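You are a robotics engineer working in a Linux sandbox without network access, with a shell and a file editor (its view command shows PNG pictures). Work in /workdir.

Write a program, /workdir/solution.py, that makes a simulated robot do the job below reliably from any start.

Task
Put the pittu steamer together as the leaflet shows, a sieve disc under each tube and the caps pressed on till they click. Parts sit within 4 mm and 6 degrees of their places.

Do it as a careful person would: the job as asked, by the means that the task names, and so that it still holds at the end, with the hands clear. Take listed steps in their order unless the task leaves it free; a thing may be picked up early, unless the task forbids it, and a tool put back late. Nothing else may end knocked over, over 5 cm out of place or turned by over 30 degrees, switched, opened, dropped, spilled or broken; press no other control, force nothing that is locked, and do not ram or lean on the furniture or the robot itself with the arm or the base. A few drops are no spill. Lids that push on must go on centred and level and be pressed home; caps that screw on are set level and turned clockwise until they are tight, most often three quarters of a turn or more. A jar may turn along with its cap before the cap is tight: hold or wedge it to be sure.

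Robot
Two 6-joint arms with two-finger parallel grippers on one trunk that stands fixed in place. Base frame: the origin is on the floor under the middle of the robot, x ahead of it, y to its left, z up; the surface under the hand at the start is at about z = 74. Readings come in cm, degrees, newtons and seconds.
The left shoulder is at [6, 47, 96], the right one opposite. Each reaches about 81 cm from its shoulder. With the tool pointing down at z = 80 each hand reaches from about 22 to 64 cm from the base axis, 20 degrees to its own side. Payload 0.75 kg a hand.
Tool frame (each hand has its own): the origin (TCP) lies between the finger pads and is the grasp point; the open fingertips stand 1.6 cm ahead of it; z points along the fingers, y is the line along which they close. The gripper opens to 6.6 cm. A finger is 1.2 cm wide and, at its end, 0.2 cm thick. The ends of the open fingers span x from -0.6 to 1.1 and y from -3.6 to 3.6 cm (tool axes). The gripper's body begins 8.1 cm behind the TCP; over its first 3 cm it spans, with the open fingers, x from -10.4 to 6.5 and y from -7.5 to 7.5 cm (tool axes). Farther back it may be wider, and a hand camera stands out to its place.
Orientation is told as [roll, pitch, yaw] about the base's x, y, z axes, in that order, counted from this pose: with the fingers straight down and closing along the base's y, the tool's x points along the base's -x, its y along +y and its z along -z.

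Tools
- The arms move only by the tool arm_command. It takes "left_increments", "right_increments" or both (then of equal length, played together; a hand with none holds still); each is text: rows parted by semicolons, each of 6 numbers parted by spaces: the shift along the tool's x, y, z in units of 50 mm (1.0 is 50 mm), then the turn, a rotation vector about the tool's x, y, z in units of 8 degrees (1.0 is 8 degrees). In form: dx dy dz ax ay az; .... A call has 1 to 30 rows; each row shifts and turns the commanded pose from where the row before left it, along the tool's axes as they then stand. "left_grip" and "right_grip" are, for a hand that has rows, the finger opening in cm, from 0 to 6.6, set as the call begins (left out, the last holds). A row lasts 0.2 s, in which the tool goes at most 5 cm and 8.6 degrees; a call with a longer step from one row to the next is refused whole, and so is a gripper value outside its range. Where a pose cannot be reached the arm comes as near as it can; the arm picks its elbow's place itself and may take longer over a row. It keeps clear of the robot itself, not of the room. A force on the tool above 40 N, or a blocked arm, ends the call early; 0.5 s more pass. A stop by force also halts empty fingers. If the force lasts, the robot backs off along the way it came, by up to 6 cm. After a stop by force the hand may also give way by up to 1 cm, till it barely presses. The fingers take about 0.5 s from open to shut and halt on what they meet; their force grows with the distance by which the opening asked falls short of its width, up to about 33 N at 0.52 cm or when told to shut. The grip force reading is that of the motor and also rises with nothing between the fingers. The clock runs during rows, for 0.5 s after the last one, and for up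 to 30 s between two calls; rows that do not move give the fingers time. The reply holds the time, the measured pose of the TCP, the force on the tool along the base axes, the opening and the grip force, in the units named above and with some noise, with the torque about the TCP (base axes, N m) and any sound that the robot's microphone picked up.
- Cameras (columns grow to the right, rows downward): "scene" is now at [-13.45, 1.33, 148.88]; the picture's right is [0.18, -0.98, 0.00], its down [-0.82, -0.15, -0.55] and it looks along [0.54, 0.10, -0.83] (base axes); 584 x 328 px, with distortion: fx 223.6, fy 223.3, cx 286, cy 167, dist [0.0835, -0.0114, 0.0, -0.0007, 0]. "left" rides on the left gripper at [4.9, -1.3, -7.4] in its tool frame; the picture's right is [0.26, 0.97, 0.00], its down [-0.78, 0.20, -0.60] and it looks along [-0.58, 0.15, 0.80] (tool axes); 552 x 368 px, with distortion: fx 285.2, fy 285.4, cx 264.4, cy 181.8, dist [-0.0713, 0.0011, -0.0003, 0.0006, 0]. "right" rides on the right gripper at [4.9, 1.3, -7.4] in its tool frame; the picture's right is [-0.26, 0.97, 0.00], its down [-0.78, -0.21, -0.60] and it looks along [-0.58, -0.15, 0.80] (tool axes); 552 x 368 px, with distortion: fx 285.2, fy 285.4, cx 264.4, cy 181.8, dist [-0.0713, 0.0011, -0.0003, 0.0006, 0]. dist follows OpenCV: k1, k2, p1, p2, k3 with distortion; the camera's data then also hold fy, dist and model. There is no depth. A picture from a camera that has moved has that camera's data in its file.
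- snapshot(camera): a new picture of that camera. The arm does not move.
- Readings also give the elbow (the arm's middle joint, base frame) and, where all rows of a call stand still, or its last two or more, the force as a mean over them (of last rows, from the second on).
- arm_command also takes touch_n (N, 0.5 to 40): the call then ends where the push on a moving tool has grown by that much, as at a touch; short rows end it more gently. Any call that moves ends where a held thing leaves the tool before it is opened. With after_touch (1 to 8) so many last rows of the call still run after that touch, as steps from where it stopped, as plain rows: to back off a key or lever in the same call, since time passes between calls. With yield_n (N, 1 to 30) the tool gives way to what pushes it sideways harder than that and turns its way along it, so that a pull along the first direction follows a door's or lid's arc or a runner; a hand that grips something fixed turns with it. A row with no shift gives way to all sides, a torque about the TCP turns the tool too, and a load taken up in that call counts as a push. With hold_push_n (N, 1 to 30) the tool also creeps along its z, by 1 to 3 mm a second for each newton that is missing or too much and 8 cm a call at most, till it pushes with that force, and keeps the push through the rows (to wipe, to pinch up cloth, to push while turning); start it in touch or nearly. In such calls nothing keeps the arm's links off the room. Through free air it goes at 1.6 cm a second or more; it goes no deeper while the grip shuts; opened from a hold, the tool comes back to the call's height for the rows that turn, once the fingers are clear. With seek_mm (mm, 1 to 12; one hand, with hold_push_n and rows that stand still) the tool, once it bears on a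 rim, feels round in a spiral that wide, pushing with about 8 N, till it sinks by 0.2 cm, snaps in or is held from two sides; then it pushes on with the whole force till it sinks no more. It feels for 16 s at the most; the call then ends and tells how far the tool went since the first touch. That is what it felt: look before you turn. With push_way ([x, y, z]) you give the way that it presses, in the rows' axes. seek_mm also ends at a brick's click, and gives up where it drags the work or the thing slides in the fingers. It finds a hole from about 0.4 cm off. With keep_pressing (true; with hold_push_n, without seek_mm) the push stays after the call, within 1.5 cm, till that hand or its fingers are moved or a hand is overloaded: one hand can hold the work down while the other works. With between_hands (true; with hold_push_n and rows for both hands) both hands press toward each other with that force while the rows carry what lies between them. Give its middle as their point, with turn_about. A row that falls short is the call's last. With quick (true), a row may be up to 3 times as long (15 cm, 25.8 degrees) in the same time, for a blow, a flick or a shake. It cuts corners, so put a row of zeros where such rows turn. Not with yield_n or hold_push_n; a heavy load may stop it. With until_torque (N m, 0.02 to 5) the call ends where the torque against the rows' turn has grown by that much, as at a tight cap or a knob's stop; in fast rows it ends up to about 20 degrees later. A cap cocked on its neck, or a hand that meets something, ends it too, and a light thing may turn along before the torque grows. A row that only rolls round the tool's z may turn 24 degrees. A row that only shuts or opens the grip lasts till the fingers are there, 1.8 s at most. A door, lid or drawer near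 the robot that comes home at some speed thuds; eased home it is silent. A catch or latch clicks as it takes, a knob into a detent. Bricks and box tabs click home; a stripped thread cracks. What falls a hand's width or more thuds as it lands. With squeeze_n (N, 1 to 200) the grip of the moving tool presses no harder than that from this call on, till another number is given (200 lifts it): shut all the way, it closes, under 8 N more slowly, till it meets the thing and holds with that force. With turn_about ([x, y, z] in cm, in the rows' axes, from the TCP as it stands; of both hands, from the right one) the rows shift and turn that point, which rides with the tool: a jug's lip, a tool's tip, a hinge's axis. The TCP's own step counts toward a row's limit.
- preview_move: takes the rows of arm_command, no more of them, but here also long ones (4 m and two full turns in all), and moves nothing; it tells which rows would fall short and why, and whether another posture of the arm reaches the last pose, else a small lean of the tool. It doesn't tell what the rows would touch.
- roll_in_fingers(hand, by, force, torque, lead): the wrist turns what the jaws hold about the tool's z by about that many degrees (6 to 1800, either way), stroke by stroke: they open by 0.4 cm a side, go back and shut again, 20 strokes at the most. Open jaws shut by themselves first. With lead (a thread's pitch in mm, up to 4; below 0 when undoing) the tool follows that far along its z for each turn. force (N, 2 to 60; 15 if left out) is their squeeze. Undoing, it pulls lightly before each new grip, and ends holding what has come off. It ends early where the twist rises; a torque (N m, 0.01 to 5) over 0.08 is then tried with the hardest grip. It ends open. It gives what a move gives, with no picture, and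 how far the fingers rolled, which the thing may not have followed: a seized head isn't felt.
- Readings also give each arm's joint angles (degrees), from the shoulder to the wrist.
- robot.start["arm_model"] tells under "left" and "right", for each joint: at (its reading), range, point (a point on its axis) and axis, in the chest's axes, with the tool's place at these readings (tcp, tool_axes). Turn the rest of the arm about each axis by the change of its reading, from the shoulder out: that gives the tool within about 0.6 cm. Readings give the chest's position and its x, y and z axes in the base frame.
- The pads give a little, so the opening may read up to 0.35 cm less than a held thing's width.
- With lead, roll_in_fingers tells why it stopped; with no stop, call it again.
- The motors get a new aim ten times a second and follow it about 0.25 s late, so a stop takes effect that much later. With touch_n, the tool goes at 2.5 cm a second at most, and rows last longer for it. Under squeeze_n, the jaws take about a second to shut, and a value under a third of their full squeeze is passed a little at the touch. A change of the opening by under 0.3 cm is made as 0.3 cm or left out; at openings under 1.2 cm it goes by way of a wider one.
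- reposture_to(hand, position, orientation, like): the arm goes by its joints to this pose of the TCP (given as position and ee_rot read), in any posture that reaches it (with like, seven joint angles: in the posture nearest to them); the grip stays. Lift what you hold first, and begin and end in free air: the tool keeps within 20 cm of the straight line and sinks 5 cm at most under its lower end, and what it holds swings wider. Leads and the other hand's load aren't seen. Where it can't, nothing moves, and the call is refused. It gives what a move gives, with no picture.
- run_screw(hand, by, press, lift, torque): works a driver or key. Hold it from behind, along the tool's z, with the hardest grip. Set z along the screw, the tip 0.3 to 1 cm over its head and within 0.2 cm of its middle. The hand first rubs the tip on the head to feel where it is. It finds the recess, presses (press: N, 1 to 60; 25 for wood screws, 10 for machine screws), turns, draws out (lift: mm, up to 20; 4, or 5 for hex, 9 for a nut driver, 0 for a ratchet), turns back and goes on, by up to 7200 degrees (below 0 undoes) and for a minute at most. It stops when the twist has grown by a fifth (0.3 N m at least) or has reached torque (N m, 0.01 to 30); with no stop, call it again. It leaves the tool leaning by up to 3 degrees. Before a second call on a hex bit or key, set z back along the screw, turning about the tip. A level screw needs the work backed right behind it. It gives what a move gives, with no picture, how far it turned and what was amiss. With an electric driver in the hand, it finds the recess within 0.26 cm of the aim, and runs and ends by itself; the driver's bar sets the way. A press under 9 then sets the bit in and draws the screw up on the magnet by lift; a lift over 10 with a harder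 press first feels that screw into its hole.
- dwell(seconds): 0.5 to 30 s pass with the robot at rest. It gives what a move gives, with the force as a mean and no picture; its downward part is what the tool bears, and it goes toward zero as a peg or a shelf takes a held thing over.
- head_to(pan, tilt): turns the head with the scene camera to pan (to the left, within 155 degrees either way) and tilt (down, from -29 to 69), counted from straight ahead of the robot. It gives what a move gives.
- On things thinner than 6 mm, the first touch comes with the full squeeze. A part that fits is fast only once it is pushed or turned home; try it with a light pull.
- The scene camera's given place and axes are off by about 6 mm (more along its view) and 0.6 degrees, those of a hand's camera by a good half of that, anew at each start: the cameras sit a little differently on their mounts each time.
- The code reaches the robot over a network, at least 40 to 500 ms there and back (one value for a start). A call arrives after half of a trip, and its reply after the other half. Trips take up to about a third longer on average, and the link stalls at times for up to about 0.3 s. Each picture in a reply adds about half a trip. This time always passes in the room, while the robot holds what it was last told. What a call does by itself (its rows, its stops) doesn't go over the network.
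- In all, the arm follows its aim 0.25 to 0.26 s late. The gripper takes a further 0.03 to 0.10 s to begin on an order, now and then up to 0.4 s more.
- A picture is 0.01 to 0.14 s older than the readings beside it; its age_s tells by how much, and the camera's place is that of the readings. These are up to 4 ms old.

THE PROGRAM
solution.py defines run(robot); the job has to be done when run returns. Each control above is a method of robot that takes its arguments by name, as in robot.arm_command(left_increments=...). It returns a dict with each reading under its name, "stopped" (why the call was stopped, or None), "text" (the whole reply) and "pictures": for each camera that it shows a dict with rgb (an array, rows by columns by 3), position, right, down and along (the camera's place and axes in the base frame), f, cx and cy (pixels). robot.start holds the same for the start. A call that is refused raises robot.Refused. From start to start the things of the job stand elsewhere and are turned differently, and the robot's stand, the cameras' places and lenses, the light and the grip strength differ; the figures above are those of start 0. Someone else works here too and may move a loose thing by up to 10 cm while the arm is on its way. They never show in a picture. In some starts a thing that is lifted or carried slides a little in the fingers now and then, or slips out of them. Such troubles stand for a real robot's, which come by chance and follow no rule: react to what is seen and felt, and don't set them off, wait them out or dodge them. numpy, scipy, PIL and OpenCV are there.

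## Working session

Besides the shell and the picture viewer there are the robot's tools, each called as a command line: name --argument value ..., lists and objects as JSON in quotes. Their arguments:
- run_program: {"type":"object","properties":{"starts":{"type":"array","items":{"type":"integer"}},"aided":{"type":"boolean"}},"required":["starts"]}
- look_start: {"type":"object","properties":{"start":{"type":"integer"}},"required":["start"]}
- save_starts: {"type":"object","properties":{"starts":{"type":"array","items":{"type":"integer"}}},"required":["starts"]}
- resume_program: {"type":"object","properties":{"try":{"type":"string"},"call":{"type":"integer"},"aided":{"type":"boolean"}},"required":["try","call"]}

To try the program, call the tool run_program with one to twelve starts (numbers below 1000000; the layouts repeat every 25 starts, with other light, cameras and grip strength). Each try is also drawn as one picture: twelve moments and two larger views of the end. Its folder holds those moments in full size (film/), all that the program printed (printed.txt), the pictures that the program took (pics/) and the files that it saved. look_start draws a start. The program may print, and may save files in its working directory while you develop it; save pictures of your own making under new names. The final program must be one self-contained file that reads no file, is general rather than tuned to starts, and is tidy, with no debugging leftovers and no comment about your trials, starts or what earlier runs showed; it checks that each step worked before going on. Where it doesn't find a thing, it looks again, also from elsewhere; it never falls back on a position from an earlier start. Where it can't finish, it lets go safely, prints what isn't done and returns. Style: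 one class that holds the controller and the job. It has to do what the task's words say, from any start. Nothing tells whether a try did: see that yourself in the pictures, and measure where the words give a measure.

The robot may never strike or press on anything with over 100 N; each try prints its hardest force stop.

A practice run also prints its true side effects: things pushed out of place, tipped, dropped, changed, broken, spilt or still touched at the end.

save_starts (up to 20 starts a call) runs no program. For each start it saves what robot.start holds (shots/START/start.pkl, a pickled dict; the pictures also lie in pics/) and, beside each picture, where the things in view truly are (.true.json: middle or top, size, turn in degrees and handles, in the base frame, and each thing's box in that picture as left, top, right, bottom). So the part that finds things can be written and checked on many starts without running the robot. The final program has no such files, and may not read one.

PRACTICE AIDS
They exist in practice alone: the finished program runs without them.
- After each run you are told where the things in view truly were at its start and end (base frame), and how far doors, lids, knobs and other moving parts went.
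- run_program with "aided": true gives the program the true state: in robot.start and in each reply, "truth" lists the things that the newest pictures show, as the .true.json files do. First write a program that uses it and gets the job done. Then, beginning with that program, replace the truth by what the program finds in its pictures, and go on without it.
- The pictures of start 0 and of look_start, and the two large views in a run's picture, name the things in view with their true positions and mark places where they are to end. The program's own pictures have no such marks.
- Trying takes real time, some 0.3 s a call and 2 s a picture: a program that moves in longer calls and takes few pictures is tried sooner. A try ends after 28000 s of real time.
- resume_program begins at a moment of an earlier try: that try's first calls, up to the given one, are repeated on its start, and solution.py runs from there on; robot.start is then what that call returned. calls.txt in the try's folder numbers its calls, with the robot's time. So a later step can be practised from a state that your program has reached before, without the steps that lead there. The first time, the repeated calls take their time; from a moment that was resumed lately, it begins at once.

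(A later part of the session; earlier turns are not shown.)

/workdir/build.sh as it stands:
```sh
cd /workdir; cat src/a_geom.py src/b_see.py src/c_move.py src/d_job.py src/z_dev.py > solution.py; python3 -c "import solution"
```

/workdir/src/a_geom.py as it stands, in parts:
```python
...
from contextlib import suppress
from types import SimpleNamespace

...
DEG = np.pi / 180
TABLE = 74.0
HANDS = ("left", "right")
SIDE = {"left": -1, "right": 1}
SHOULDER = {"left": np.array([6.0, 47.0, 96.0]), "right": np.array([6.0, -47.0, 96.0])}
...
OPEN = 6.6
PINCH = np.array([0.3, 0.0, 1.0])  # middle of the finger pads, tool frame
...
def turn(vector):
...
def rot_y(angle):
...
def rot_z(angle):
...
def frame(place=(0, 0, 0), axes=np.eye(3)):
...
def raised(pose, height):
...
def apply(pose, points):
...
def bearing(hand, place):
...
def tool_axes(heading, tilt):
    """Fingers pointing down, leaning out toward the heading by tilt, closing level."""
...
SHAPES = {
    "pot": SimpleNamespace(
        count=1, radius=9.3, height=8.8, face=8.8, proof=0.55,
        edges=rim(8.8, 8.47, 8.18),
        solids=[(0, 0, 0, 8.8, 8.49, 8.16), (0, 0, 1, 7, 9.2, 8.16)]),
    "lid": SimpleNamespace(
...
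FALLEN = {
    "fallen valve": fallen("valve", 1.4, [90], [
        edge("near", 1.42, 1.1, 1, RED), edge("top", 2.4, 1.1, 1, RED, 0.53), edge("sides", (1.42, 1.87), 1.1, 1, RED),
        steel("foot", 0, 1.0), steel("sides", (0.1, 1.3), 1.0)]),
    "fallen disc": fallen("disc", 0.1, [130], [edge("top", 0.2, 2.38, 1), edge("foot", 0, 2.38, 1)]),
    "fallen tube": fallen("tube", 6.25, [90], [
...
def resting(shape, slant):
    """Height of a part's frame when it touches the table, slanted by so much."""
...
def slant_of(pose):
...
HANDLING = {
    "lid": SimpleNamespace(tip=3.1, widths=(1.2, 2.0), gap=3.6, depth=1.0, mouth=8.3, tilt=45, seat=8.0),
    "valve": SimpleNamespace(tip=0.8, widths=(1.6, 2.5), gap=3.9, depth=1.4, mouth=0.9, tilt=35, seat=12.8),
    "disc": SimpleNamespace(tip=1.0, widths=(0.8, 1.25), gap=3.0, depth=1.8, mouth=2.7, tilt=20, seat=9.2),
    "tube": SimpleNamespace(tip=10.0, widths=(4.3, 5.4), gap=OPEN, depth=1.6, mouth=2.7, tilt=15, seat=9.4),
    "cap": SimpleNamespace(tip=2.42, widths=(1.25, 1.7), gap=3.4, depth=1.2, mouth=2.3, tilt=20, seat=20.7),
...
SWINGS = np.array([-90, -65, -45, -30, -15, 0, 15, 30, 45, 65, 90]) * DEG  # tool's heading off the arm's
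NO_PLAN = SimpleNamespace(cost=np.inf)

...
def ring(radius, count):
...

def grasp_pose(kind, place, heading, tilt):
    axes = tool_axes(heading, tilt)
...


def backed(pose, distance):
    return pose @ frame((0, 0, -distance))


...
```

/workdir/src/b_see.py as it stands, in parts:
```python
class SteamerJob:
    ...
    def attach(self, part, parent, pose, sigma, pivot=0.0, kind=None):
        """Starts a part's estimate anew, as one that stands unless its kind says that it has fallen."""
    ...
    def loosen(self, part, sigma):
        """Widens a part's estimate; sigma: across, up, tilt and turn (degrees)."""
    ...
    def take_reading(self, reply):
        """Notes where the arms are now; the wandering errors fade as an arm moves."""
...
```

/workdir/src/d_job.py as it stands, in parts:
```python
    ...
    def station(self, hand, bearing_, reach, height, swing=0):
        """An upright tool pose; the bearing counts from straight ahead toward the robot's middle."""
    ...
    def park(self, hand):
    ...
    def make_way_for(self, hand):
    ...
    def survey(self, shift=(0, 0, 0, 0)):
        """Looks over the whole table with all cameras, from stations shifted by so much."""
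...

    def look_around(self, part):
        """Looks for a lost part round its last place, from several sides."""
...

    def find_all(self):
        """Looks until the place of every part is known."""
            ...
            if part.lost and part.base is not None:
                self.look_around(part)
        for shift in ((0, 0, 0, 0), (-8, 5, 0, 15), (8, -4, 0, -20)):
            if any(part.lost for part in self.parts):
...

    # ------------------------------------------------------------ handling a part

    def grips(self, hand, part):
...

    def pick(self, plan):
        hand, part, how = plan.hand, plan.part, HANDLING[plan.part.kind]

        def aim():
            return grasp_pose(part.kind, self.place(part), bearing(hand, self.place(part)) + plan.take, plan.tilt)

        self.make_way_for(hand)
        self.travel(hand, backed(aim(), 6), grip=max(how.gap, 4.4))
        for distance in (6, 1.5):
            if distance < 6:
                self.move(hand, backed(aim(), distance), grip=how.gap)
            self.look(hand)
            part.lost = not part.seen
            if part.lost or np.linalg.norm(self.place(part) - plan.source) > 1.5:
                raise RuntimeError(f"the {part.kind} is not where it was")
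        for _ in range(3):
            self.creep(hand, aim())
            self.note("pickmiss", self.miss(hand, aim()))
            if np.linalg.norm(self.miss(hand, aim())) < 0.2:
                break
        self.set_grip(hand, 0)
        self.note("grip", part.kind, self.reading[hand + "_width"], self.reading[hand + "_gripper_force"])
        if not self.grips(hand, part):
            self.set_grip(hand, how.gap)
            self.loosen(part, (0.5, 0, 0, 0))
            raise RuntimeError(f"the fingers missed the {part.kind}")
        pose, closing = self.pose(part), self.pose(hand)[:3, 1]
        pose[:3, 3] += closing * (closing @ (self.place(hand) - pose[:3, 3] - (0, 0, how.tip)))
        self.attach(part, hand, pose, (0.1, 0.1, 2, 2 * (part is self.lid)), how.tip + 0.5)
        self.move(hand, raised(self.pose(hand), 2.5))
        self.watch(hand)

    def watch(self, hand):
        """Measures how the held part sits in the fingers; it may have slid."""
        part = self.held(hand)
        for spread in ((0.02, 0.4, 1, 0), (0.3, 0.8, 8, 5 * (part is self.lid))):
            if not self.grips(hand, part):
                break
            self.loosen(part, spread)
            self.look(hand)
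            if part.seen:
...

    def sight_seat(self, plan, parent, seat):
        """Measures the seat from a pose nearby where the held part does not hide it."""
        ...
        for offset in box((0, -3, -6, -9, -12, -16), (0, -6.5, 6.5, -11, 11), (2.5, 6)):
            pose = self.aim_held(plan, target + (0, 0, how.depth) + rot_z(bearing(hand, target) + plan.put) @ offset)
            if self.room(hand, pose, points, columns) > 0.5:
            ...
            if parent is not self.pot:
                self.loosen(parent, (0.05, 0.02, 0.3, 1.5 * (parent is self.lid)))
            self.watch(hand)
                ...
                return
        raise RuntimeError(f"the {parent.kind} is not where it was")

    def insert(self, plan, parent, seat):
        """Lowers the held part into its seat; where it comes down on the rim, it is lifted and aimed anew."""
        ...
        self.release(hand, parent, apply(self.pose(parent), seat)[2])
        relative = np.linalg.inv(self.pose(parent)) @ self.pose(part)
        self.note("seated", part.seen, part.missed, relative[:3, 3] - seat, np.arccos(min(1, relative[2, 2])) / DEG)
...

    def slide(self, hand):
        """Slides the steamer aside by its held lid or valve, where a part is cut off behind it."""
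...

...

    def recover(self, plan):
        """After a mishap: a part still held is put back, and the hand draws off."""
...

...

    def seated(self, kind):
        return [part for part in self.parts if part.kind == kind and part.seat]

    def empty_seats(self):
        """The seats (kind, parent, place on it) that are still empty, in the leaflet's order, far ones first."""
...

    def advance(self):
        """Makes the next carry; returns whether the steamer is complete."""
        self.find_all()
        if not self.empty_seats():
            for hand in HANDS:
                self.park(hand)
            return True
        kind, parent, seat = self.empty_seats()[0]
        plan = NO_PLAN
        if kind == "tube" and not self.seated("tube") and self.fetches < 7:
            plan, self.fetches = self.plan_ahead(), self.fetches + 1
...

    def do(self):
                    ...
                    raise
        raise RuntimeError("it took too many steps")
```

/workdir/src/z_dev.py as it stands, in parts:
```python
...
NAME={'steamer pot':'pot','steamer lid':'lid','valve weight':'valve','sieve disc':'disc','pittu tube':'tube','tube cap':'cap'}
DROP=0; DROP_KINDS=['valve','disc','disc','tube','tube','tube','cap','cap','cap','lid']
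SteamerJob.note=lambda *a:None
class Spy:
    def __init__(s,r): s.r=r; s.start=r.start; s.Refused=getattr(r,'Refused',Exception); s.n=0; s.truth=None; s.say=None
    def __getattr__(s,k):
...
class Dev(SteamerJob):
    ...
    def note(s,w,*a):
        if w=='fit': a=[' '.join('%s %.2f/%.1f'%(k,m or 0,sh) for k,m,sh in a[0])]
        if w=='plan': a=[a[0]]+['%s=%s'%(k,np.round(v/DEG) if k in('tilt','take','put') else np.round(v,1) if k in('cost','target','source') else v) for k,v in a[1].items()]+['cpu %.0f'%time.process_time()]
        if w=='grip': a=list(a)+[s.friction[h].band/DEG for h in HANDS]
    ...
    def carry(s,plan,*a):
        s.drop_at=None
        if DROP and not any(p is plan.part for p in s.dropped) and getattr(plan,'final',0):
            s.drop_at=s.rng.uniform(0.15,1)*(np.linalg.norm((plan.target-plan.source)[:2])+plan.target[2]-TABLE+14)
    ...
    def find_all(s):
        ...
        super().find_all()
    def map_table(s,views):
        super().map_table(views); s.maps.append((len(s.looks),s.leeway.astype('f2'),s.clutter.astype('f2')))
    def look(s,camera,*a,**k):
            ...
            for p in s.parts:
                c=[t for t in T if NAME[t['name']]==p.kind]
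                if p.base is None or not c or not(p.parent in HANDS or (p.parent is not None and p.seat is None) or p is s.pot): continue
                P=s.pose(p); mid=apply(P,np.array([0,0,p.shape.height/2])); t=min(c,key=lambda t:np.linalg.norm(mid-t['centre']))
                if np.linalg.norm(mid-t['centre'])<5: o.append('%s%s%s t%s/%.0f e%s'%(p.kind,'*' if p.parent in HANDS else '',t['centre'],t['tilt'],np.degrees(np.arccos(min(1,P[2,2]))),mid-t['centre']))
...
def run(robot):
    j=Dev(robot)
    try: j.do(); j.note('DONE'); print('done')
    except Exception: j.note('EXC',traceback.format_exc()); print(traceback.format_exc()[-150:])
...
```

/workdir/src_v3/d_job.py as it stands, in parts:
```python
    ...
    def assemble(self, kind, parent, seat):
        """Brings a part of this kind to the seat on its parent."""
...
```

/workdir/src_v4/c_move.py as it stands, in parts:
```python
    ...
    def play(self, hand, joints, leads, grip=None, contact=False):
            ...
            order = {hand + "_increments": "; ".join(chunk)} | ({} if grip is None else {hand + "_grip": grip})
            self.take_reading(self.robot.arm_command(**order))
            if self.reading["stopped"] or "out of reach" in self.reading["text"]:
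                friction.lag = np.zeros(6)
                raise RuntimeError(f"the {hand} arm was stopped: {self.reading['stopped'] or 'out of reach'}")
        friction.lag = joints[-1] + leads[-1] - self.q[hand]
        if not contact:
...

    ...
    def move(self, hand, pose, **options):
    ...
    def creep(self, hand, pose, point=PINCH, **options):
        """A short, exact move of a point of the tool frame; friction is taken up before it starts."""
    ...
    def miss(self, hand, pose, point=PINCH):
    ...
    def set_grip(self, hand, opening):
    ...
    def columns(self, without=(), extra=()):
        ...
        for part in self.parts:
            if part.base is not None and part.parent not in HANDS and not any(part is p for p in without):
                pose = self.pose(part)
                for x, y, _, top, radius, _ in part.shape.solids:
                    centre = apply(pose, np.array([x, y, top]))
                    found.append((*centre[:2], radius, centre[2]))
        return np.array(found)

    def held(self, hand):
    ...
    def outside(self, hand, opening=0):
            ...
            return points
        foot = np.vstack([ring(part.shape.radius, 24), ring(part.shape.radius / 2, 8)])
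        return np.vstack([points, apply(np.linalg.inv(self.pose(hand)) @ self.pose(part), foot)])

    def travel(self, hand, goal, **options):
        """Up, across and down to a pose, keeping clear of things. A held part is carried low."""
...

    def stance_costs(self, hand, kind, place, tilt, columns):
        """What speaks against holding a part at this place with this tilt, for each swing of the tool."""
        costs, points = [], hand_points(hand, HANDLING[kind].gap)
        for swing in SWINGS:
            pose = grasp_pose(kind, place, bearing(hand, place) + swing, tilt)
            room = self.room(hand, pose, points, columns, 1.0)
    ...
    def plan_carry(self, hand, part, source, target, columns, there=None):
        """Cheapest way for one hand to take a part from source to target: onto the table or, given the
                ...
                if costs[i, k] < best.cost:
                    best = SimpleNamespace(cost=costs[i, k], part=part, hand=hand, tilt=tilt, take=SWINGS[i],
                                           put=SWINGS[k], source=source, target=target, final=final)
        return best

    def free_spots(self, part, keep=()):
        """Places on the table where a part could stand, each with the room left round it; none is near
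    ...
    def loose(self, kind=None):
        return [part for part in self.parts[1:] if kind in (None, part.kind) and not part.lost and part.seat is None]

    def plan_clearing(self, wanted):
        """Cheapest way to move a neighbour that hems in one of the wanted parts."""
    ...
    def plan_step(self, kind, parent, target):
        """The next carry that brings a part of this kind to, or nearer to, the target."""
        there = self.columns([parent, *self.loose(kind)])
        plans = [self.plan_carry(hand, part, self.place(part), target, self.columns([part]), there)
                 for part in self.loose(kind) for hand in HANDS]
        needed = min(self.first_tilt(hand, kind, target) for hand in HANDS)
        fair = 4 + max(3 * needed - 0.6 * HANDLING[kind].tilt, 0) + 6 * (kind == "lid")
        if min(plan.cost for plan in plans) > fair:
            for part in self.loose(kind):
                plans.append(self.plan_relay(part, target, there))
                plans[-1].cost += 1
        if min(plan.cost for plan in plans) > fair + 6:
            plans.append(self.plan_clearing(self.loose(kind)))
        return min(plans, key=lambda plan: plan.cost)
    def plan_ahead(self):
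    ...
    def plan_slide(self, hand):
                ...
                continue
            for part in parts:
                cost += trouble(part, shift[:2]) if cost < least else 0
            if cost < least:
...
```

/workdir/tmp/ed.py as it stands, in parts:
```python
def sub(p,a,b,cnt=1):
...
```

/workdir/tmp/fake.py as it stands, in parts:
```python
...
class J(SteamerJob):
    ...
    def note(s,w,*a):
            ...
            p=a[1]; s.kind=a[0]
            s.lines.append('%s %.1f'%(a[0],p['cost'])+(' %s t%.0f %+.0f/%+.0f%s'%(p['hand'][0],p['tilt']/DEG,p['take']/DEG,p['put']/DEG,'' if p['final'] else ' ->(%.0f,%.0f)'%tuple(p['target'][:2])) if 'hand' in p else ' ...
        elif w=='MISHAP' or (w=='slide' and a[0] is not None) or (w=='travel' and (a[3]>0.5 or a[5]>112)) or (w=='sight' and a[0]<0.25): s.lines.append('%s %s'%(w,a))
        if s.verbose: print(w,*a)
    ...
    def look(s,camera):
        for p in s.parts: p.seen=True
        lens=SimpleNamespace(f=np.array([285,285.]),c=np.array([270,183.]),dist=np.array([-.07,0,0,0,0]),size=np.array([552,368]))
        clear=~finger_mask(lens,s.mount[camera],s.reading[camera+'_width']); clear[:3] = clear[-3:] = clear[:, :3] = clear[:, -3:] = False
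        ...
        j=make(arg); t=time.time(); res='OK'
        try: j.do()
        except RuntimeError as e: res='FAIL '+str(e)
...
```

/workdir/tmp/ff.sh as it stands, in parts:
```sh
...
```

```bash
cd /workdir; cat > tmp/e6.py <<'E'
from ed import *
sub(C,'''                for x, y, _, top, radius, _ in part.shape.solids:
                    centre = apply(pose, np.array([x, y, top]))
                    found.append((*centre[:2], radius, centre[2]))
''','''                for x, y, bottom, top, radius, _ in part.shape.solids:
                    for z in np.linspace(top, bottom, 5 if part.kind in FALLEN else 1):
                        centre = apply(pose, np.array([x, y, z]))
                        found.append((*centre[:2], radius, centre[2] + radius * np.sin(slant_of(pose))))
''')
sub(C,'''        foot = np.vstack([ring(part.shape.radius, 24), ring(part.shape.radius / 2, 8)])
        return np.vstack([points, apply(np.linalg.inv(self.pose(hand)) @ self.pose(part), foot)])
''','''        rings = [ring(part.shape.radius, 24), ring(part.shape.radius / 2, 8)]
        if part.kind in FALLEN:
            rings = [ring(radius, 12) + (0, 0, z) for _, _, *ends, radius, _ in part.shape.solids for z in ends]
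        return np.vstack([points, apply(np.linalg.inv(self.pose(hand)) @ self.pose(part), np.vstack(rings))])
''')
sub(C,"def stance_costs(self, hand, kind, place, tilt, columns):","def stance_costs(self, hand, kind, place, tilt, columns, swings=SWINGS):")
sub(C,"        for swing in SWINGS:\n","        for swing in swings:\n")
sub(C,'''                    best = SimpleNamespace(cost=costs[i, k], part=part, hand=hand, tilt=tilt, take=SWINGS[i],
                                           put=SWINGS[k], source=source, target=target, final=final)
''','''                    best = SimpleNamespace(cost=costs[i, k], part=part, hand=hand, tilt=tilt, final=final,
                                           take=stop(source, SWINGS[i]), put=stop(target, SWINGS[k]))
''')
sub(A,'''def backed(pose, distance):''','''def stop(place, swing, slant=0.0):
    """One end of a carry: the part's place, the tool's swing, and how the part slants along it."""
    return SimpleNamespace(place=place, swing=swing, slant=slant)


def backed(pose, distance):''')
sub(C,'''        return [part for part in self.parts[1:] if kind in (None, part.kind) and not part.lost and part.seat is None]
''','''        """The parts, or those of one kind, that stand ready to be put on."""
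        return [part for part in self.parts[1:] if (kind or part.name) == part.kind and not part.lost and not part.seat]

    def plan_righting(self, part):
        """Cheapest way to stand a fallen part up or, failing that, to lay it where there is room for that."""
        kind, source, columns, best = part.kind, self.place(part), self.columns([part]), NO_PLAN
        axis, lying = self.pose(part)[:3, 2], slant_of(self.pose(part))
        spots = sorted((max(9 - room, 0) + np.linalg.norm(spot - source) / 8, room, tuple(spot))
                       for spot, room in self.free_spots(part) if spot[0] % 4 == spot[1] % 4 == 0)[:15]
        for hand, way, tilt in product(HANDS, (1, -1), np.arange(-55, 56, 5) * DEG):
            swing = np.angle(way * (axis[0] + 1j * axis[1]) / np.exp(1j * bearing(hand, source)))
            take = self.stance_costs(hand, kind, source, tilt, columns, [swing])[0] + abs(tilt) / (30 * DEG)
            swings = SWINGS[abs(SWINGS - swing) < 120 * DEG]
            for (crowding, room, spot), slant in product(spots, [*np.multiply(HANDLING[kind].slants, DEG), lying]):
                lean, place = tilt + way * (lying - slant), spot + np.array([0, 0, resting(part.shape, slant) + 0.3])
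                cost = take + crowding + abs(lean) / (30 * DEG) + 3 * np.sin(slant) + 30 * (slant == lying)
                if cost < best.cost and abs(swing) < 120 * DEG and abs(lean) < 75 * DEG:
                    costs = cost + self.stance_costs(hand, kind, place, lean, columns, swings)
                    if slant == lying:
                        costs += self.stance_costs(hand, kind, place, -way * 40 * DEG, columns, swings) + 99 * (room < 4)
                    if costs.min() < min(best.cost, 99):
                        best = SimpleNamespace(cost=costs.min(), part=part, hand=hand, tilt=tilt + way * lying, final=False,
                                               take=stop(source, swing, way * lying),
                                               put=stop(place, swings[costs.argmin()], way * slant))
        return best
''')
sub(A,"from types import","from itertools import product\nfrom types import")
sub(C,'''        there = self.columns([parent, *self.loose(kind)])
        plans = [self.plan_carry(hand, part, self.place(part), target, self.columns([part]), there)
                 for part in self.loose(kind) for hand in HANDS]
''','''        parts = [part for part in self.loose(kind) if part.parent] or self.loose(kind)  # first any left in a seat
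        there = self.columns([parent, *self.loose(kind)])
        plans = [NO_PLAN] + [self.plan_carry(hand, part, self.place(part), target,
                                             there if part.parent else self.columns([part]), there)
                             for part in parts for hand in HANDS]
''')
sub(C,'''            for part in self.loose(kind):
                plans.append(self.plan_relay(part, target, there))''','''            for part in parts:
                plans.append(self.plan_relay(part, target, there))''')
sub(C,"plans.append(self.plan_clearing(self.loose(kind)))","plans.append(self.plan_clearing(parts))")

# ---- job
between(D,'''    def find_all(self''','''    # ------------------------------------------------------------ handling''','''    def find_lost(self):
        """Looks for the parts whose places are not known, unless that has been done in vain."""
        wanted = [part for part in self.parts if part.lost and not part.sought]
        for part in wanted:
            if part.lost and part.base is not None:
                self.look_around(part)
        for shift in ((0, 0, 0, 0), (-8, 5, 0, 15), (8, -4, 0, -20)):
            if any(part.lost for part in wanted):
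                self.survey(shift)
        for part in wanted:
            part.sought = part.lost

''')
between(D,'''    def pick(self''','''    def sight_seat(self''','''    def pick(self, plan):
        hand, part, kind, take = plan.hand, plan.part, plan.part.kind, plan.take
        how = HANDLING[kind]

        def aim():
            heading = bearing(hand, self.place(part)) + take.swing
            if kind in FALLEN:
                heading = np.arctan2(*self.pose(part)[1::-1, 2] * np.sign(take.slant))
            return grasp_pose(kind, self.place(part), heading, plan.tilt - take.slant)

        self.make_way_for(hand)
        self.travel(hand, backed(aim(), 6), grip=max(how.gap, 4.4))
        for distance in (6, 1.5):
            if distance < 6:
                self.move(hand, backed(aim(), distance), grip=how.gap)
            if kind in FALLEN:
                self.loosen(part, (0.2, 0, 0, 8))
            self.look(hand)
            part.lost = not part.seen
            if part.lost or part.kind != kind or np.linalg.norm(self.place(part) - take.place) > 1.5:
                raise RuntimeError(f"the {kind} is not where it was")
        for _ in range(3):
            self.creep(hand, aim())
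            self.note("pickmiss", self.miss(hand, aim()))
            if np.linalg.norm(self.miss(hand, aim())) < 0.2:
                break
        self.set_grip(hand, 0)
        self.note("grip", kind, self.reading[hand + "_width"], self.reading[hand + "_gripper_force"])
        if not self.grips(hand, part):
            self.set_grip(hand, how.gap)
            part.lost = True
            raise RuntimeError(f"the fingers missed the {kind}")
        pose, closing = self.pose(part), self.pose(hand)[:3, 1]
        pose[:3, 3] += closing * (closing @ (self.place(hand) - pose[:3, 3] - (0, 0, how.tip)))
        self.attach(part, hand, pose, (0.1, 0.1, 2, 2), how.tip + 0.5, kind)
        self.move(hand, raised(self.pose(hand), 2.5))
        self.watch(hand)

    def watch(self, hand):
        """Measures how the held part sits in the fingers; it may have slid."""
        part = self.held(hand)
        for spread in ((0.02, 0.4, 1, 0), (0.3, 0.8, 8, 5)):
            if not self.grips(hand, part):
                break
            self.loosen(part, spread)
            self.look(hand)
            if part.seen or part.kind in FALLEN:
                return
        raise RuntimeError(f"the {part.kind} has slipped")

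    def aim_held(self, plan, place):
        """Tool pose that brings the held part to this place, upright or slanted as planned."""
        grip = np.linalg.inv(self.pose(plan.hand)) @ self.pose(plan.part)
        heading = bearing(plan.hand, place) + plan.put.swing
        axes, wanted = tool_axes(heading, plan.tilt - plan.put.slant), rot_z(heading) @ rot_y(plan.put.slant)
        level = Rotation.align_vectors([wanted[:, 2]], [axes @ grip[:3, 2]])[0].as_matrix()
        return frame(place, level @ axes) @ frame(-grip[:3, 3])

    def foot(self, hand):
        return apply(np.linalg.inv(self.pose(hand)), self.place(self.held(hand)))

    def leave(self, part, parent, height, sigma):
        """Notes that a part is out of the fingers, and should now stand below them at this height."""
        pose = self.pose(part)
        self.attach(part, parent, frame((*pose[:2, 3], height), rot_z(np.arctan2(pose[1, 0], pose[0, 0]))), sigma)

    def release(self, hand, parent, height):
        """Lets the held part go, draws back and looks at it. How a fallen part settles has to be seen anew."""
        part = self.held(hand)
        unsettled = part.kind in FALLEN
        self.set_grip(hand, HANDLING[part.kind].gap)
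        self.leave(part, parent, height, (0.2, 0.03, 0.2, 2) if parent is None else (0.08, 0.05, 1, 2))
        part.lost = unsettled
        self.move(hand, backed(self.pose(hand), 4.5))
        self.look(hand)

    def set_down(self, plan, parent=None, watched=True):
        hand, place = plan.hand, plan.put.place
        self.travel(hand, self.aim_held(plan, place + (0, 0, 2)))
        if watched:
            self.watch(hand)
        for _ in range(2):
            self.creep(hand, self.aim_held(plan, place), self.foot(hand), contact=True)
            self.note("down", self.place(plan.part) - place, self.reading[hand + "_ft_force"])
            if self.place(plan.part)[2] < place[2] + 0.2:
                break
        self.release(hand, parent, TABLE if parent is None else place[2])

''')
sub(D,"rot_z(bearing(hand, target) + plan.put) @ offset","rot_z(bearing(hand, target) + plan.put.swing) @ offset")
sub(D,"self.loosen(parent, (0.05, 0.02, 0.3, 1.5 * (parent is self.lid)))","self.loosen(parent, (0.05, 0.02, 0.3, 1.5))")
sub(D,'''        raise RuntimeError(f"the {parent.kind} is not where it was")''','''        if self.lid.seat and not self.lid.seen:  # the whole steamer may have been moved
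            self.loosen(self.pot, (4, 0, 0, 0))
            self.loosen(self.lid, (0, 0, 0, 10))
        raise RuntimeError(f"the {parent.kind} is not where it was")''')
between(D,'''        relative = np.linalg.inv(self.pose(parent))''','''    def slide(self''','''        relative = np.linalg.inv(self.pose(parent)) @ self.pose(part)  # dev
        self.note("seated", part.seen, part.missed, relative[:3, 3] - seat, slant_of(relative) / DEG)
        if part.missed and not self.clicked:
            self.loosen(part, (0.4, 0.4, 5, 5))
            raise RuntimeError(f"the {part.kind} does not sit in its place")
        part.seat = key

''')
between(D,'''    def recover(self''','''    def seated(self''','''    def recover(self, plan, support, parent, seat):
        """After a mishap, a part still held is put back on its support. One that has slipped out has
        fallen into its seat, if that was right below, or is lost."""
        hand, part, plan.put = plan.hand, plan.part, plan.take
        for attempt in range(3):
            with suppress(RuntimeError):
                if part.parent == hand and self.grips(hand, part):
                    return self.set_down(plan, support, watched=not attempt)
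                if part.parent == hand:
                    below = apply(self.pose(parent), np.array(seat))
                    caught = plan.final and np.hypot(*(below - self.place(part))[:2]) < 1.2
                    self.leave(part, parent if caught else None, below[2] if caught else TABLE, (0.4, 0.4, 5, 5))
                    part.lost = not caught
                return self.move(hand, backed(self.pose(hand), 5))

    # ------------------------------------------------------------ the job

    def carry(self, plan, parent, seat):
        self.note("plan", plan.part.kind, plan)
        support = plan.part.parent
        try:
            self.pick(plan)
            if plan.final:
                self.insert(plan, parent, seat)
            else:
                self.set_down(plan)
        except RuntimeError as mishap:
            self.note("MISHAP", str(mishap))
            self.recover(plan, support, parent, seat)
            raise

''')
between(D,'''    def advance(self''',None,'''    def next_plan(self, kind, parent, seat):
        """The next carry: fallen parts come first, then those that the tubes would cut off, then the seat."""
        lying = [part for part in self.parts if part.kind in FALLEN and not part.lost]
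        plan = min([NO_PLAN, *map(self.plan_righting, lying)], key=lambda p: p.cost)
        if plan.cost == np.inf and kind == "tube" and not self.seated("tube") and self.fetches < 7:
            plan, self.fetches = self.plan_ahead(), self.fetches + 1
        if plan.cost == np.inf:
            plan = self.plan_step(kind, parent, apply(self.pose(parent), np.array(seat)))
        for part, other in product(lying, self.loose()):
            if plan.cost == np.inf and np.linalg.norm(self.place(other) - self.place(part)) < 14:
                plan = self.plan_relay(other, keep=lying)
        return plan

    def inspect(self):
        """Looks the steamer over from several sides; a part that is missed from two of them is lost."""
        misses = np.zeros(len(self.parts))
        for _ in self.looks_at(self.place(self.pot), 8):
            misses += [part.missed - 9 * part.seen for part in self.parts]
        self.note("inspect", misses)
        for part, count in zip(self.parts[2:], misses[2:]):
            if count >= 2:
                part.seat, part.lost = None, True

    def advance(self):
        """Makes the next carry; returns whether the steamer is complete."""
        self.find_lost()
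        if self.pot.lost or not self.empty_seats():
            return self.conclude()
        kind, parent, seat = self.empty_seats()[0]
        plan = self.next_plan(kind, parent, seat)
        if plan.cost < np.inf:
            self.carry(plan, parent, seat)
            return False
        missing = [part for part in self.parts if part.lost]
        for part in missing:
            part.sought = False
        if not missing and not self.seated("tube"):
            self.valve.seat = None  # putting it on anew gives the chance to slide the steamer
        raise RuntimeError(f"a {missing[0].name} was not found" if missing else f"no hand can reach a {kind}")

    def do(self):
        """Goes on until the steamer is complete or the same trouble keeps coming back."""
        self.prepare()
        troubles = []
        for _ in range(70):
            try:
                if self.advance():
                    return
            except RuntimeError as trouble:
                self.note("TROUBLE", str(trouble))
                troubles.append(str(trouble))
                if troubles.count(troubles[-1]) > 4:
                    raise
        raise RuntimeError("it took too many steps")
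''')
between(D,'''    def advance(self''','''        kind, parent, seat = self.empty_seats()[0]''','''    def advance(self):
        """Makes the next carry; returns whether the steamer is complete."""
        self.find_lost()
        if self.pot.lost:
            self.pot.sought = False
            raise RuntimeError("the pot was not found")
        if not self.empty_seats():
            self.inspect()
            return not self.empty_seats()
''')
between(D,'''    def look_around(self''','''    def find_lost(self''','''    def looks_at(self, place, above):
        """Looks at a place from one side after another, with the fingers so far above everything."""
        hand = min(HANDS, key=lambda h: np.linalg.norm(place - SHOULDER[h]))
        reach, heading = np.linalg.norm((place - SHOULDER[hand])[:2]), SIDE[hand] * bearing(hand, place) / DEG
        height = max(self.columns()[:, 3].max() + above, 98)
        self.make_way_for(hand)
        for aside, short, swing in ((0, 7, 0), (-12, 0, 30), (12, 0, -30), (0, 15, 0)):
            self.travel(hand, self.station(hand, heading + aside, np.clip(reach - short, 24, 56), height, swing),
                        grip=OPEN)
            yield self.look(hand)

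''')
sub(D,'''                self.look_around(part)
''','''                any(not part.lost for _ in self.looks_at(self.place(part), 6))
''')
sub(D,'''        raise RuntimeError("it took too many steps")
''','''        raise RuntimeError("it took too many steps")

    def clear_hands(self):
        """Puts down whatever a hand still holds, and parks both hands."""
        for hand in HANDS:
            with suppress(RuntimeError):
                if self.held(hand):
                    self.put_away(hand)
            with suppress(RuntimeError):
                self.park(hand)

    def put_away(self, hand):
        """Sets the held part on the nearest free spot that the hand can get to."""
        part, pose = self.held(hand), self.pose(hand)
        for spot, _ in sorted(self.free_spots(part), key=lambda entry: np.linalg.norm(entry[0] - pose[:3, 3]))[::10]:
            with suppress(RuntimeError):
                self.travel(hand, frame(spot + (0, 0, resting(part.shape, slant_of(self.pose(part))) + 0.5) - self.place(part)) @ self.pose(hand))
                break
        self.release(hand, None, TABLE)

    def run(self):
        try:
            self.do()
        except (RuntimeError, np.linalg.LinAlgError) as trouble:
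            left = ", ".join(part.name for part in self.parts[1:] if not part.seat)
            print(f"Not done, because {trouble}. Not in place: {left}.")
        self.clear_hands()
''')
sub(C,'''            self.take_reading(self.robot.arm_command(**order))
''','''            try:
                self.take_reading(self.robot.arm_command(**order))
            except self.robot.Refused as refusal:
                raise RuntimeError(f"the {hand} arm refused a move") from refusal
''')
E
PYTHONPATH=tmp python3 tmp/e6.py; python3 -c "import scipy; print(scipy.__version__)"; grep -n "plan\.\(source\|target\)\|look_around\|find_all" src/*.py tmp/fake.py | cut -c1-170
```

```text
1.16.1
src/z_dev.py:47:            s.drop_at=s.rng.uniform(0.15,1)*(np.linalg.norm((plan.target-plan.source)[:2])+plan.target[2]-TABLE+14)
src/z_dev.py:49:    def find_all(s):
src/z_dev.py:52:            try: s.look_around(lost[0])
src/z_dev.py:58:        super().find_all()
```

```bash
cd /workdir; cat > tmp/e7.py <<'E'
from ed import *
sub(D,'''        level = Rotation.align_vectors([wanted[:, 2]], [axes @ grip[:3, 2]])[0].as_matrix()
        return frame(place, level @ axes) @ frame(-grip[:3, 3])
''','''        return frame(place, turn(np.cross(axes @ grip[:3, 2], wanted[:, 2])) @ axes) @ frame(-grip[:3, 3])
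''')
sub(D,'''                any(not part.lost for _ in self.looks_at(self.place(part), 6))
''','''                for _ in self.looks_at(self.place(part), 6):
                    if not part.lost:
                        break
''')
between(D,'''    def recover(self''','''    # ------------------------------------------------------------ the job''','''    def recover(self, plan, support, parent, seat):
        """After a mishap, a part still held is put back on its support, or else on a free spot. One that
        has slipped out has fallen into its seat, if that was right below, or is lost."""
        hand, part, take = plan.hand, plan.part, plan.take
        rest = (0, 0, resting(part.shape, take.slant))
        spots = sorted(self.free_spots(part), key=lambda entry: np.linalg.norm(entry[0] - take.place) - 3 * entry[1])
        ends = [(take.place, support)] * 2 + [(spot + rest, None) for spot, _ in spots[:20:5]]
        for attempt, (place, below) in enumerate(ends):
            if part.parent == hand and self.grips(hand, part):
                plan.put = stop(place, take.swing, take.slant)
                with suppress(RuntimeError):
                    return self.set_down(plan, below, watched=not attempt)
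        if part.parent == hand:
            under = apply(self.pose(parent), np.array(seat))
            caught = plan.final and np.hypot(*(under - self.place(part))[:2]) < 1.2
            self.leave(part, parent if caught else None, under[2] if caught else TABLE, (0.4, 0.4, 5, 5))
            part.lost = not caught
        for _ in range(2):
            with suppress(RuntimeError):
                return self.move(hand, backed(self.pose(hand), 5))

''')
sub(D,'''        if self.pot.lost:
            self.pot.sought = False
            raise RuntimeError("the pot was not found")
        if not self.empty_seats():
            self.inspect()
            return not self.empty_seats()
        kind, parent, seat = self.empty_seats()[0]
        plan = self.next_plan(kind, parent, seat)
        if plan.cost < np.inf:
            self.carry(plan, parent, seat)
            return False
        missing = [part for part in self.parts if part.lost]
''','''        missing = [part for part in self.parts if part.lost]
        if not (self.pot.lost or self.lid.lost):
            if not self.empty_seats():
                self.inspect()
                return not self.empty_seats()
            kind, parent, seat = self.empty_seats()[0]
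            plan = self.next_plan(kind, parent, seat)
            if plan.cost < np.inf:
                self.carry(plan, parent, seat)
                return False
''')
between(D,'''    def do(self''',None,'''    def assemble(self):
        """Goes on until the steamer is complete or the same trouble keeps coming back."""
        self.prepare()
        troubles = []
        for _ in range(70):
            try:
                if self.advance():
                    return
            except RuntimeError as trouble:
                self.note("TROUBLE", str(trouble))
                troubles.append((str(trouble), sum(bool(part.seat) for part in self.parts[3:])))
                if troubles.count(troubles[-1]) > 4:
                    raise
        raise RuntimeError("it took too many steps")

    def run(self):
        try:
            self.assemble()
            print("The steamer is put together.")
        except (RuntimeError, self.robot.Refused) as trouble:
            left = ", ".join(part.name for part in self.parts[1:] if not part.seat) or "nothing"
            print(f"Stopped, because {trouble}. Not in place: {left}.")
        for hand in HANDS:
            with suppress(RuntimeError):
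                self.park(hand)
''')
sub(C,"            if part.base is not None and part.parent not in HANDS and not any(part is p for p in without):","            if part.base is not None and not part.sought and part.parent not in HANDS and not any(part is p for p in without):")
# dev
sub(Z,"a=[a[0]]+['%s=%s'%(k,np.round(v/DEG) if k in('tilt','take','put') else np.round(v,1) if k in('cost','target','source') else v) for k,v in a[1].items()]+['cpu %.0f'%time.process_time()]",
"p=a[1]; a=[a[0],'cost=%.1f %s tilt=%.0f final=%s'%(p.cost,p.hand,p.tilt/DEG,p.final)]+['%s sw%.0f sl%.0f'%(np.round(e.place,1),e.swing/DEG,e.slant/DEG) for e in(p.take,p.put)]+['cpu %.0f'%time.process_time()]")
sub(Z,"(plan.target-plan.source)[:2])+plan.target[2]-TABLE+14)","(plan.put.place-plan.take.place)[:2])+plan.put.place[2]-TABLE+14)")
sub(Z,"if DROP and not any(p is plan.part for p in s.dropped) and getattr(plan,'final',0):","if DROP and len(s.dropped)<DROP and plan.final and plan.part.kind==s.drop_kind and not any(p is plan.part for p in s.dropped):")
between(Z,"    def find_all(s):","    def map_table","")
sub(Z,"try: j.do(); j.note('DONE'); print('done')","try: j.run(); j.note('DONE' if all(p.seat for p in j.parts[1:]) else 'FAILED')")
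sub(Z,"c=[t for t in T if NAME[t['name']]==p.kind]","c=[t for t in T if NAME[t['name']]==p.name]")
sub(Z,"not(p.parent in HANDS or (p.parent is not None and p.seat is None) or p is s.pot)","not(p.parent in HANDS or (p.parent is not None and p.seat is None) or p is s.pot or p.kind in FALLEN)")
sub(Z,"np.array([0,0,p.shape.height/2])","np.array([0,0,SHAPES[p.name].height/2+p.shape.solids[0][2]*(p.kind in FALLEN)])")
sub(Z,"s.Refused=getattr(r,'Refused',Exception)","s.Refused=r.Refused")
F='/workdir/tmp/fake.py'
between(F,"            s.lines.append('%s %.1f'%(a[0],p['cost'])","        elif w==","            s.lines.append('%s %.1f %s t%.0f %+.0f/%+.0f%s'%(a[0],p.cost,p.hand[0],(p.tilt-p.take.slant)/DEG,p.take.swing/DEG,p.put.swing/DEG,'' if p.final else ' ->(%.0f,%.0f)'%tuple(p.put.place[:2]))+(' slant %.0f>%.0f lean %.0f'%(p.take.slant/DEG,p.put.slant/DEG,(p.tilt-p.put.slant)/DEG) if p.take.slant else ''))\n")
sub(F,"try: j.do()","try: j.assemble()")
sub(F,"        for p in s.parts: p.seen=True\n","        for p in s.parts: p.seen=True; p.lost=False\n")
E
PYTHONPATH=tmp python3 tmp/e7.py; sh build.sh; cd tmp; sh ff.sh 018 36 38
cat > fr.py <<'E'
"""righting dry run on random fallen poses"""
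from fake import *
import collections
rng=np.random.default_rng(int(sys.argv[1])); runs=sys.argv[2:]
for run in runs:
  for kind in ('tube','cap','disc','valve'):
    out=[]
    for trial in range(5):
        j=make(run); j.attach(j.lid,j.pot,raised(j.pose(j.pot),8),(0,0,0,0)); j.lid.seat=(0,0,8.)
        p=[p for p in j.parts if p.kind==kind][0]; fk='fallen '+kind; sl=SHAPES[fk].rests[0]*DEG
        a,b=j.place(p),j.place(j.pot)
        sp=[s for s,room in j.free_spots(p) if room>(4 if kind=='tube' else 1.5) and np.linalg.norm(s-(a+b)/2)<np.linalg.norm(a-b)/2+6]
        spot=sp[rng.integers(len(sp))]
        j.attach(p,None,frame(spot+(0,0,resting(SHAPES[fk],sl)),rot_z(rng.uniform(0,6.28))@rot_y(sl)),(0,0,0,0),kind=fk)
        t=time.time(); plan=j.plan_righting(p); t=time.time()-t
        if plan.cost==np.inf: out.append('NONE%s'%spot[:2]); continue
        try: j.carry(plan,j.lid,(0,0,0))
        except RuntimeError as e: pass
        out.append(' '.join(j.lines).replace(fk,'')+' %.0fs'%t)
    print(run,kind,' |'.join(out),flush=True)
E
(OMP_NUM_THREADS=1 timeout 400 python3 fr.py 1 018_start36 > a.txt 2>&1 & OMP_NUM_THREADS=1 timeout 400 python3 fr.py 2 018_start38 > b.txt 2>&1; wait); cat a.txt b.txt | cut -c1-700
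```

```text
018_start38 OK calls 214 cpu 96
    lid 3.4 l t25 +0/-15 | sight (0.2119381048453307, ([ -9. , -11. ,   2.5])) | valve 2.0 r t5 | disc 3.9 r t20 | disc 4.0 r t5 | disc 2.2 r t0 +0/+15 | tube 7.5 r t25 | tube 5.2 r t30 ->(60,-20) | tube 1.0 r t10 | tube 8.8 r t55 +0/-30 ->(36,-18) | tube 0.5 r t0 | cap 8.0 r t30 | cap 1.5 r t15 | cap 3.0 r t20 +15/+0
018_start36 OK calls 202 cpu 201
    lid 0.8 l t5 | slide (([-7.7, -6.4,  0. ]),) | valve 2.0 l t5 | disc 5.0 r t20 +0/-30 | disc 4.6 l t0 | disc 13.4 l t40 +0/-15 ->(56,10) | disc 3.8 l t10 +0/-30 | tube 1.5 r t15 | tube 1.9 r t15 | tube 1.5 r t15 | cap 2.0 r t20 | cap 1.5 r t15 | cap 2.7 r t10 +45/+0
018_start36 tube NONE[ 62. -18.] | 47.7 r t15 +24/+15 ->(28,-8) slant 90>90 lean 15 0s |NONE[62. -8.] |NONE[62. 12.] |NONE[ 60. -18.]
018_start36 cap  13.6 r t45 -22/-90 ->(32,-8) slant -137>-45 lean -47 2s | 11.4 r t50 +31/+30 ->(28,-8) slant -137>-45 lean -42 4s | 38.3 r t0 -50/+30 ->(28,-8) slant -137>-137 lean 0 3s | 15.1 r t-40 -114/-30 ->(40,-12) slant 137>45 lean 52 1s |NONE[34.  0.]
018_start36 disc  38.3 r t5 -20/+15 ->(28,-8) slant 130>130 lean 5 2s | 16.6 r t40 -96/-65 ->(28,-8) slant -130>-45 lean -45 3s | 8.4 l t50 -45/+0 ->(40,28) slant -130>-45 lean -35 4s | 13.0 l t-30 -39/-45 ->(40,28) slant 130>45 lean 55 2s | 38.5 l t0 +59/-30 ->(28,0) slant -130>-130 lean 0 2s
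018_start36 valve  9.4 l t-30 +37/-30 ->(32,20) slant 90>20 lean 40 2s | 43.0 l t10 -62/+0 ->(44,28) slant 90>90 lean 10 4s | 43.0 l t-5 +44/-15 ->(52,24) slant -90>-90 lean -5 5s | 11.0 l t-40 +91/+0 ->(56,24) slant 90>20 lean 30 2s | 10.5 l t-15 +35/-45 ->(32,20) slant 90>20 lean 55 1s
018_start38 tube NONE[ 68. -30.] |NONE[62.  2.] |NONE[62.  4.] |NONE[60.  4.] |NONE[ 70. -30.]
018_start38 cap  15.7 r t45 -102/+0 ->(32,-32) slant -137>-45 lean -47 1s | 38.1 r t0 -1/+15 ->(56,-32) slant -137>-137 lean 0 3s |NONE[ 60. -28.] |NONE[60. -6.] | 12.2 r t50 -42/+0 ->(32,-32) slant -137>-45 lean -42 2s
018_start38 disc  38.8 l t10 +55/+0 ->(40,20) slant 130>130 lean 10 1s |NONE[32. -6.] |NONE[30.  0.] | 15.7 r t-30 +62/-15 ->(40,16) slant 130>45 lean 55 4s | 45.0 l t40 +25/+30 ->(36,20) slant 130>130 lean 40 1s
018_start38 valve  46.6 l t30 -26/-30 ->(28,8) slant 90>90 lean 30 2s |NONE[52.  6.] | 10.4 l t30 +48/-30 ->(28,8) slant -90>-20 lean -40 3s | 10.8 l t-25 +85/-30 ->(36,16) slant 90>20 lean 45 4s | 11.8 l t50 -95/+0 ->(44,16) slant -90>-20 lean -20 2s
```

```bash
cd /workdir; cat > tmp/e8.py <<'E'
from ed import *
between(A,"def grasp_pose(","def backed(",'''def grasp_pose(kind, place, heading, tilt, slant=0.0, roll=0.0):
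    """Tool pose that holds a part with this tilt to its axis. A fallen part slants toward the heading,
    and the fingers may be rolled round it."""
    axes = rot_z(heading) @ rot_y(slant) @ tool_axes(roll, tilt)
    height = 0 if kind in FALLEN else HANDLING[kind].tip + 0.52 * (np.cos(tilt) + np.sin(tilt))
    return frame(place + (0, 0, height) - axes @ PINCH, axes)


def stop(place, swing, slant=0.0, roll=0.0):
    """One end of a carry: where and how the part is held there."""
    return SimpleNamespace(place=place, swing=swing, slant=slant, roll=roll)


''')
sub(C,"columns, swings=SWINGS):","columns, swings=SWINGS, slant=0.0, roll=0.0):")
sub(C,"pose = grasp_pose(kind, place, bearing(hand, place) + swing, tilt)","pose = grasp_pose(kind, place, bearing(hand, place) + swing, tilt, slant, roll)")
between(C,"    def plan_righting(self","    def plan_clearing(",'''    def plan_righting(self, part):
        """Cheapest way to stand a fallen part up or, failing that, to lay it where there is room for that."""
        kind, source, columns, best = part.kind, self.place(part), self.columns([part]), NO_PLAN
        axis, lying = self.pose(part)[:3, 2], slant_of(self.pose(part))
        spots = sorted((max(9 - room, 0) + np.linalg.norm(spot - source) / 8, room, tuple(spot))
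                       for spot, room in self.free_spots(part) if spot[0] % 4 == spot[1] % 4 == 0)[:25]
        for hand, way, lean in product(HANDS, (1, -1), np.arange(-60, 61, 5) * DEG):
            swing = np.angle(way * (axis[0] + 1j * axis[1]) / np.exp(1j * bearing(hand, source)))
            tilt, swings = lean + way * lying, SWINGS[abs(SWINGS - swing) < 120 * DEG]
            if abs(swing) > 130 * DEG:
                continue
            take, roll = min((self.stance_costs(hand, kind, source, tilt, columns, [swing], way * lying, roll)[0]
                              + abs(roll) / (10 * DEG) + abs(lean) / (30 * DEG), roll) for roll in ROLLS)
            for (crowding, room, spot), slant in product(spots, [*np.multiply(HANDLING[kind].slants, DEG), lying]):
                place = spot + np.array([0, 0, resting(part.shape, slant) + 0.3])
                cost = take + crowding + abs(tilt - way * slant) / (30 * DEG) + 3 * np.sin(slant) + 30 * (slant == lying)
                if cost >= best.cost or abs(tilt - way * slant) > 76 * DEG or (slant == lying and room < 4):
                    continue
                costs = cost + self.stance_costs(hand, kind, place, tilt, columns, swings, way * slant)
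                if slant == lying:
                    costs += self.stance_costs(hand, kind, place, way * (lying - 40 * DEG), columns, swings, way * slant)
                if costs.min() < best.cost:
                    best = SimpleNamespace(cost=costs.min(), part=part, hand=hand, tilt=tilt, final=False,
                                           take=stop(source, swing, way * lying, roll),
                                           put=stop(place, swings[costs.argmin()], way * slant))
        return best

''')
sub(A,"NO_PLAN = ","ROLLS = np.arange(-40, 41, 10) * DEG  # of the fingers round a fallen part\nNO_PLAN = ")
sub(D,"heading, plan.tilt - take.slant)","heading, plan.tilt, take.slant, take.roll)")
between(D,"        heading = bearing(plan.hand, place) + plan.put.swing","    def foot(",'''        wanted = rot_z(bearing(plan.hand, place) + plan.put.swing) @ rot_y(plan.put.slant)
        axes = wanted @ tool_axes(plan.put.roll, plan.tilt)
        return frame(place, turn(np.cross(axes @ grip[:3, 2], wanted[:, 2])) @ axes) @ frame(-grip[:3, 3])

''')
sub(D,"plan.put = stop(place, take.swing, take.slant)","plan.put = stop(place, take.swing, take.slant, take.roll)")
sub('/workdir/tmp/fake.py',"' slant %.0f>%.0f lean %.0f'%(","' r%.0f s%.0f>%.0f l%.0f'%(p.take.roll/DEG,")
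sub(Z,"'%s sw%.0f sl%.0f'%(np.round(e.place,1),e.swing/DEG,e.slant/DEG)","'%s sw%.0f sl%.0f r%.0f'%(np.round(e.place,1),e.swing/DEG,e.slant/DEG,e.roll/DEG)")
E
PYTHONPATH=tmp python3 tmp/e8.py; sh build.sh; cd tmp; (OMP_NUM_THREADS=1 timeout 500 python3 fr.py 1 018_start36 > a.txt 2>&1 & OMP_NUM_THREADS=1 timeout 500 python3 fr.py 2 018_start38 > b.txt 2>&1; wait); cat a.txt b.txt | cut -c1-700
```

```text
018_start36 tube  28.3 r t25 -45/-90 ->(28,-4) r20 s90>180 l-65 1s | 47.7 r t15 +24/+15 ->(28,-8) r0 s90>90 l15 1s |NONE[62. -8.] | 13.7 l t30 +4/+0 ->(36,32) r20 s-90>-0 l-60 1s | 23.7 r t-15 +119/+65 ->(32,-8) r-30 s90>0 l75 1s
018_start36 cap  12.7 r t55 -22/+15 ->(28,-8) r10 s-137>-45 l-37 3s | 11.4 r t55 +31/+15 ->(28,-8) r-10 s-137>-45 l-37 3s | 38.3 r t0 -50/+30 ->(28,-8) r0 s-137>-137 l0 4s | 15.1 r t-40 -114/-30 ->(40,-12) r0 s137>45 l52 1s | 45.3 l t10 -12/+15 ->(32,-8) r-40 s-137>-137 l10 4s
018_start36 disc  15.9 l t40 -71/+0 ->(32,32) r-10 s-130>-45 l-45 3s | 16.6 r t40 -96/-65 ->(28,-8) r0 s-130>-45 l-45 5s | 8.4 l t50 -45/+0 ->(40,28) r0 s-130>-45 l-35 5s | 13.0 l t-30 -39/-45 ->(40,28) r0 s130>45 l55 2s | 38.5 l t0 +59/-30 ->(28,0) r0 s-130>-130 l0 4s
018_start36 valve  9.4 l t-30 +37/-30 ->(32,20) r0 s90>20 l40 3s | 43.0 l t10 -62/+0 ->(44,28) r0 s90>90 l10 8s | 43.0 l t-5 +44/-15 ->(52,24) r0 s-90>-90 l-5 6s | 11.0 l t-40 +91/+0 ->(56,24) r0 s90>20 l30 1s | 10.5 l t-15 +35/-45 ->(32,20) r0 s90>20 l55 2s
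018_start38 tube  17.7 r t-20 -88/+30 ->(68,-28) r-20 s-90>-180 l70 1s |NONE[62.  2.] | 48.7 l t0 +73/-15 ->(52,16) r40 s-90>-90 l0 1s | 12.3 l t-35 +121/+15 ->(64,8) r20 s-90>-180 l55 1s |NONE[ 70. -30.]
018_start38 cap  15.7 r t45 -102/+0 ->(32,-32) r0 s-137>-45 l-47 2s | 18.1 r t45 -1/+0 ->(32,-32) r20 s-137>-45 l-47 3s | 47.5 r t-5 +35/+0 ->(32,-32) r-40 s137>137 l-5 2s |NONE[60. -6.] | 12.2 r t50 -42/+0 ->(32,-32) r0 s-137>-45 l-42 2s
018_start38 disc  38.8 l t10 +55/+0 ->(40,20) r0 s130>130 l10 2s | 43.2 l t-10 -50/+0 ->(40,20) r20 s130>130 l-10 2s | 16.1 l t45 -50/+0 ->(40,20) r-10 s-130>-45 l-40 6s | 15.3 l t40 +7/+0 ->(32,24) r20 s-130>-45 l-45 6s | 43.6 l t20 +25/+0 ->(40,20) r-20 s130>130 l20 3s
018_start38 valve  46.6 l t30 -26/-30 ->(28,8) r0 s90>90 l30 5s |NONE[52.  6.] | 10.4 l t30 +48/-30 ->(28,8) r0 s-90>-20 l-40 5s | 10.8 l t-25 +85/-30 ->(36,16) r0 s90>20 l45 6s | 11.8 l t50 -95/+0 ->(44,16) r0 s-90>-20 l-20 2s
```

```bash
cd /workdir; cat > tmp/e9.py <<'E'
from ed import *
sub(Z,"DROP=0; DROP_KINDS=['valve','disc','disc','tube','tube','tube','cap','cap','cap','lid']","DROP=3; DROP_KINDS=['valve','valve','disc','disc','tube','tube','tube','cap','cap']")
sub(Z," and not any(p is plan.part for p in s.dropped):",":")
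sub(Z,"len(s.dropped)<DROP and","len(s.dropped)<DROP-(s.drop_kind=='tube') and")
sub(Z,"s.drop_at=s.rng.uniform(0.15,1)*(","s.drop_at=s.rng.uniform(0.2,1.3)*(")
E
PYTHONPATH=tmp python3 tmp/e9.py; sh build.sh; cat > tmp/sum2.sh <<'E'
#!/bin/sh
for d in /workdir/runs/$1_start*; do
 echo "== $(basename $d) $(tail -1 $d/log.txt | cut -c1-100)"
 grep -E "DROP|MISHAP|TROUBLE|REPLY|EXC|Error|plan fallen|grip fallen|inspect" $d/log.txt | grep -v "heard: snap\|dropped\|heard: thud\|inspect" | sed 's/arm_command //; s/final=False //; s/cpu .*//' | cut -c1-${2:-150} | awk '{k=$3 $4 $5; if(k!=last) print; last=k}' | head -${3:-14}
done
E
```

```text
(no output)
```

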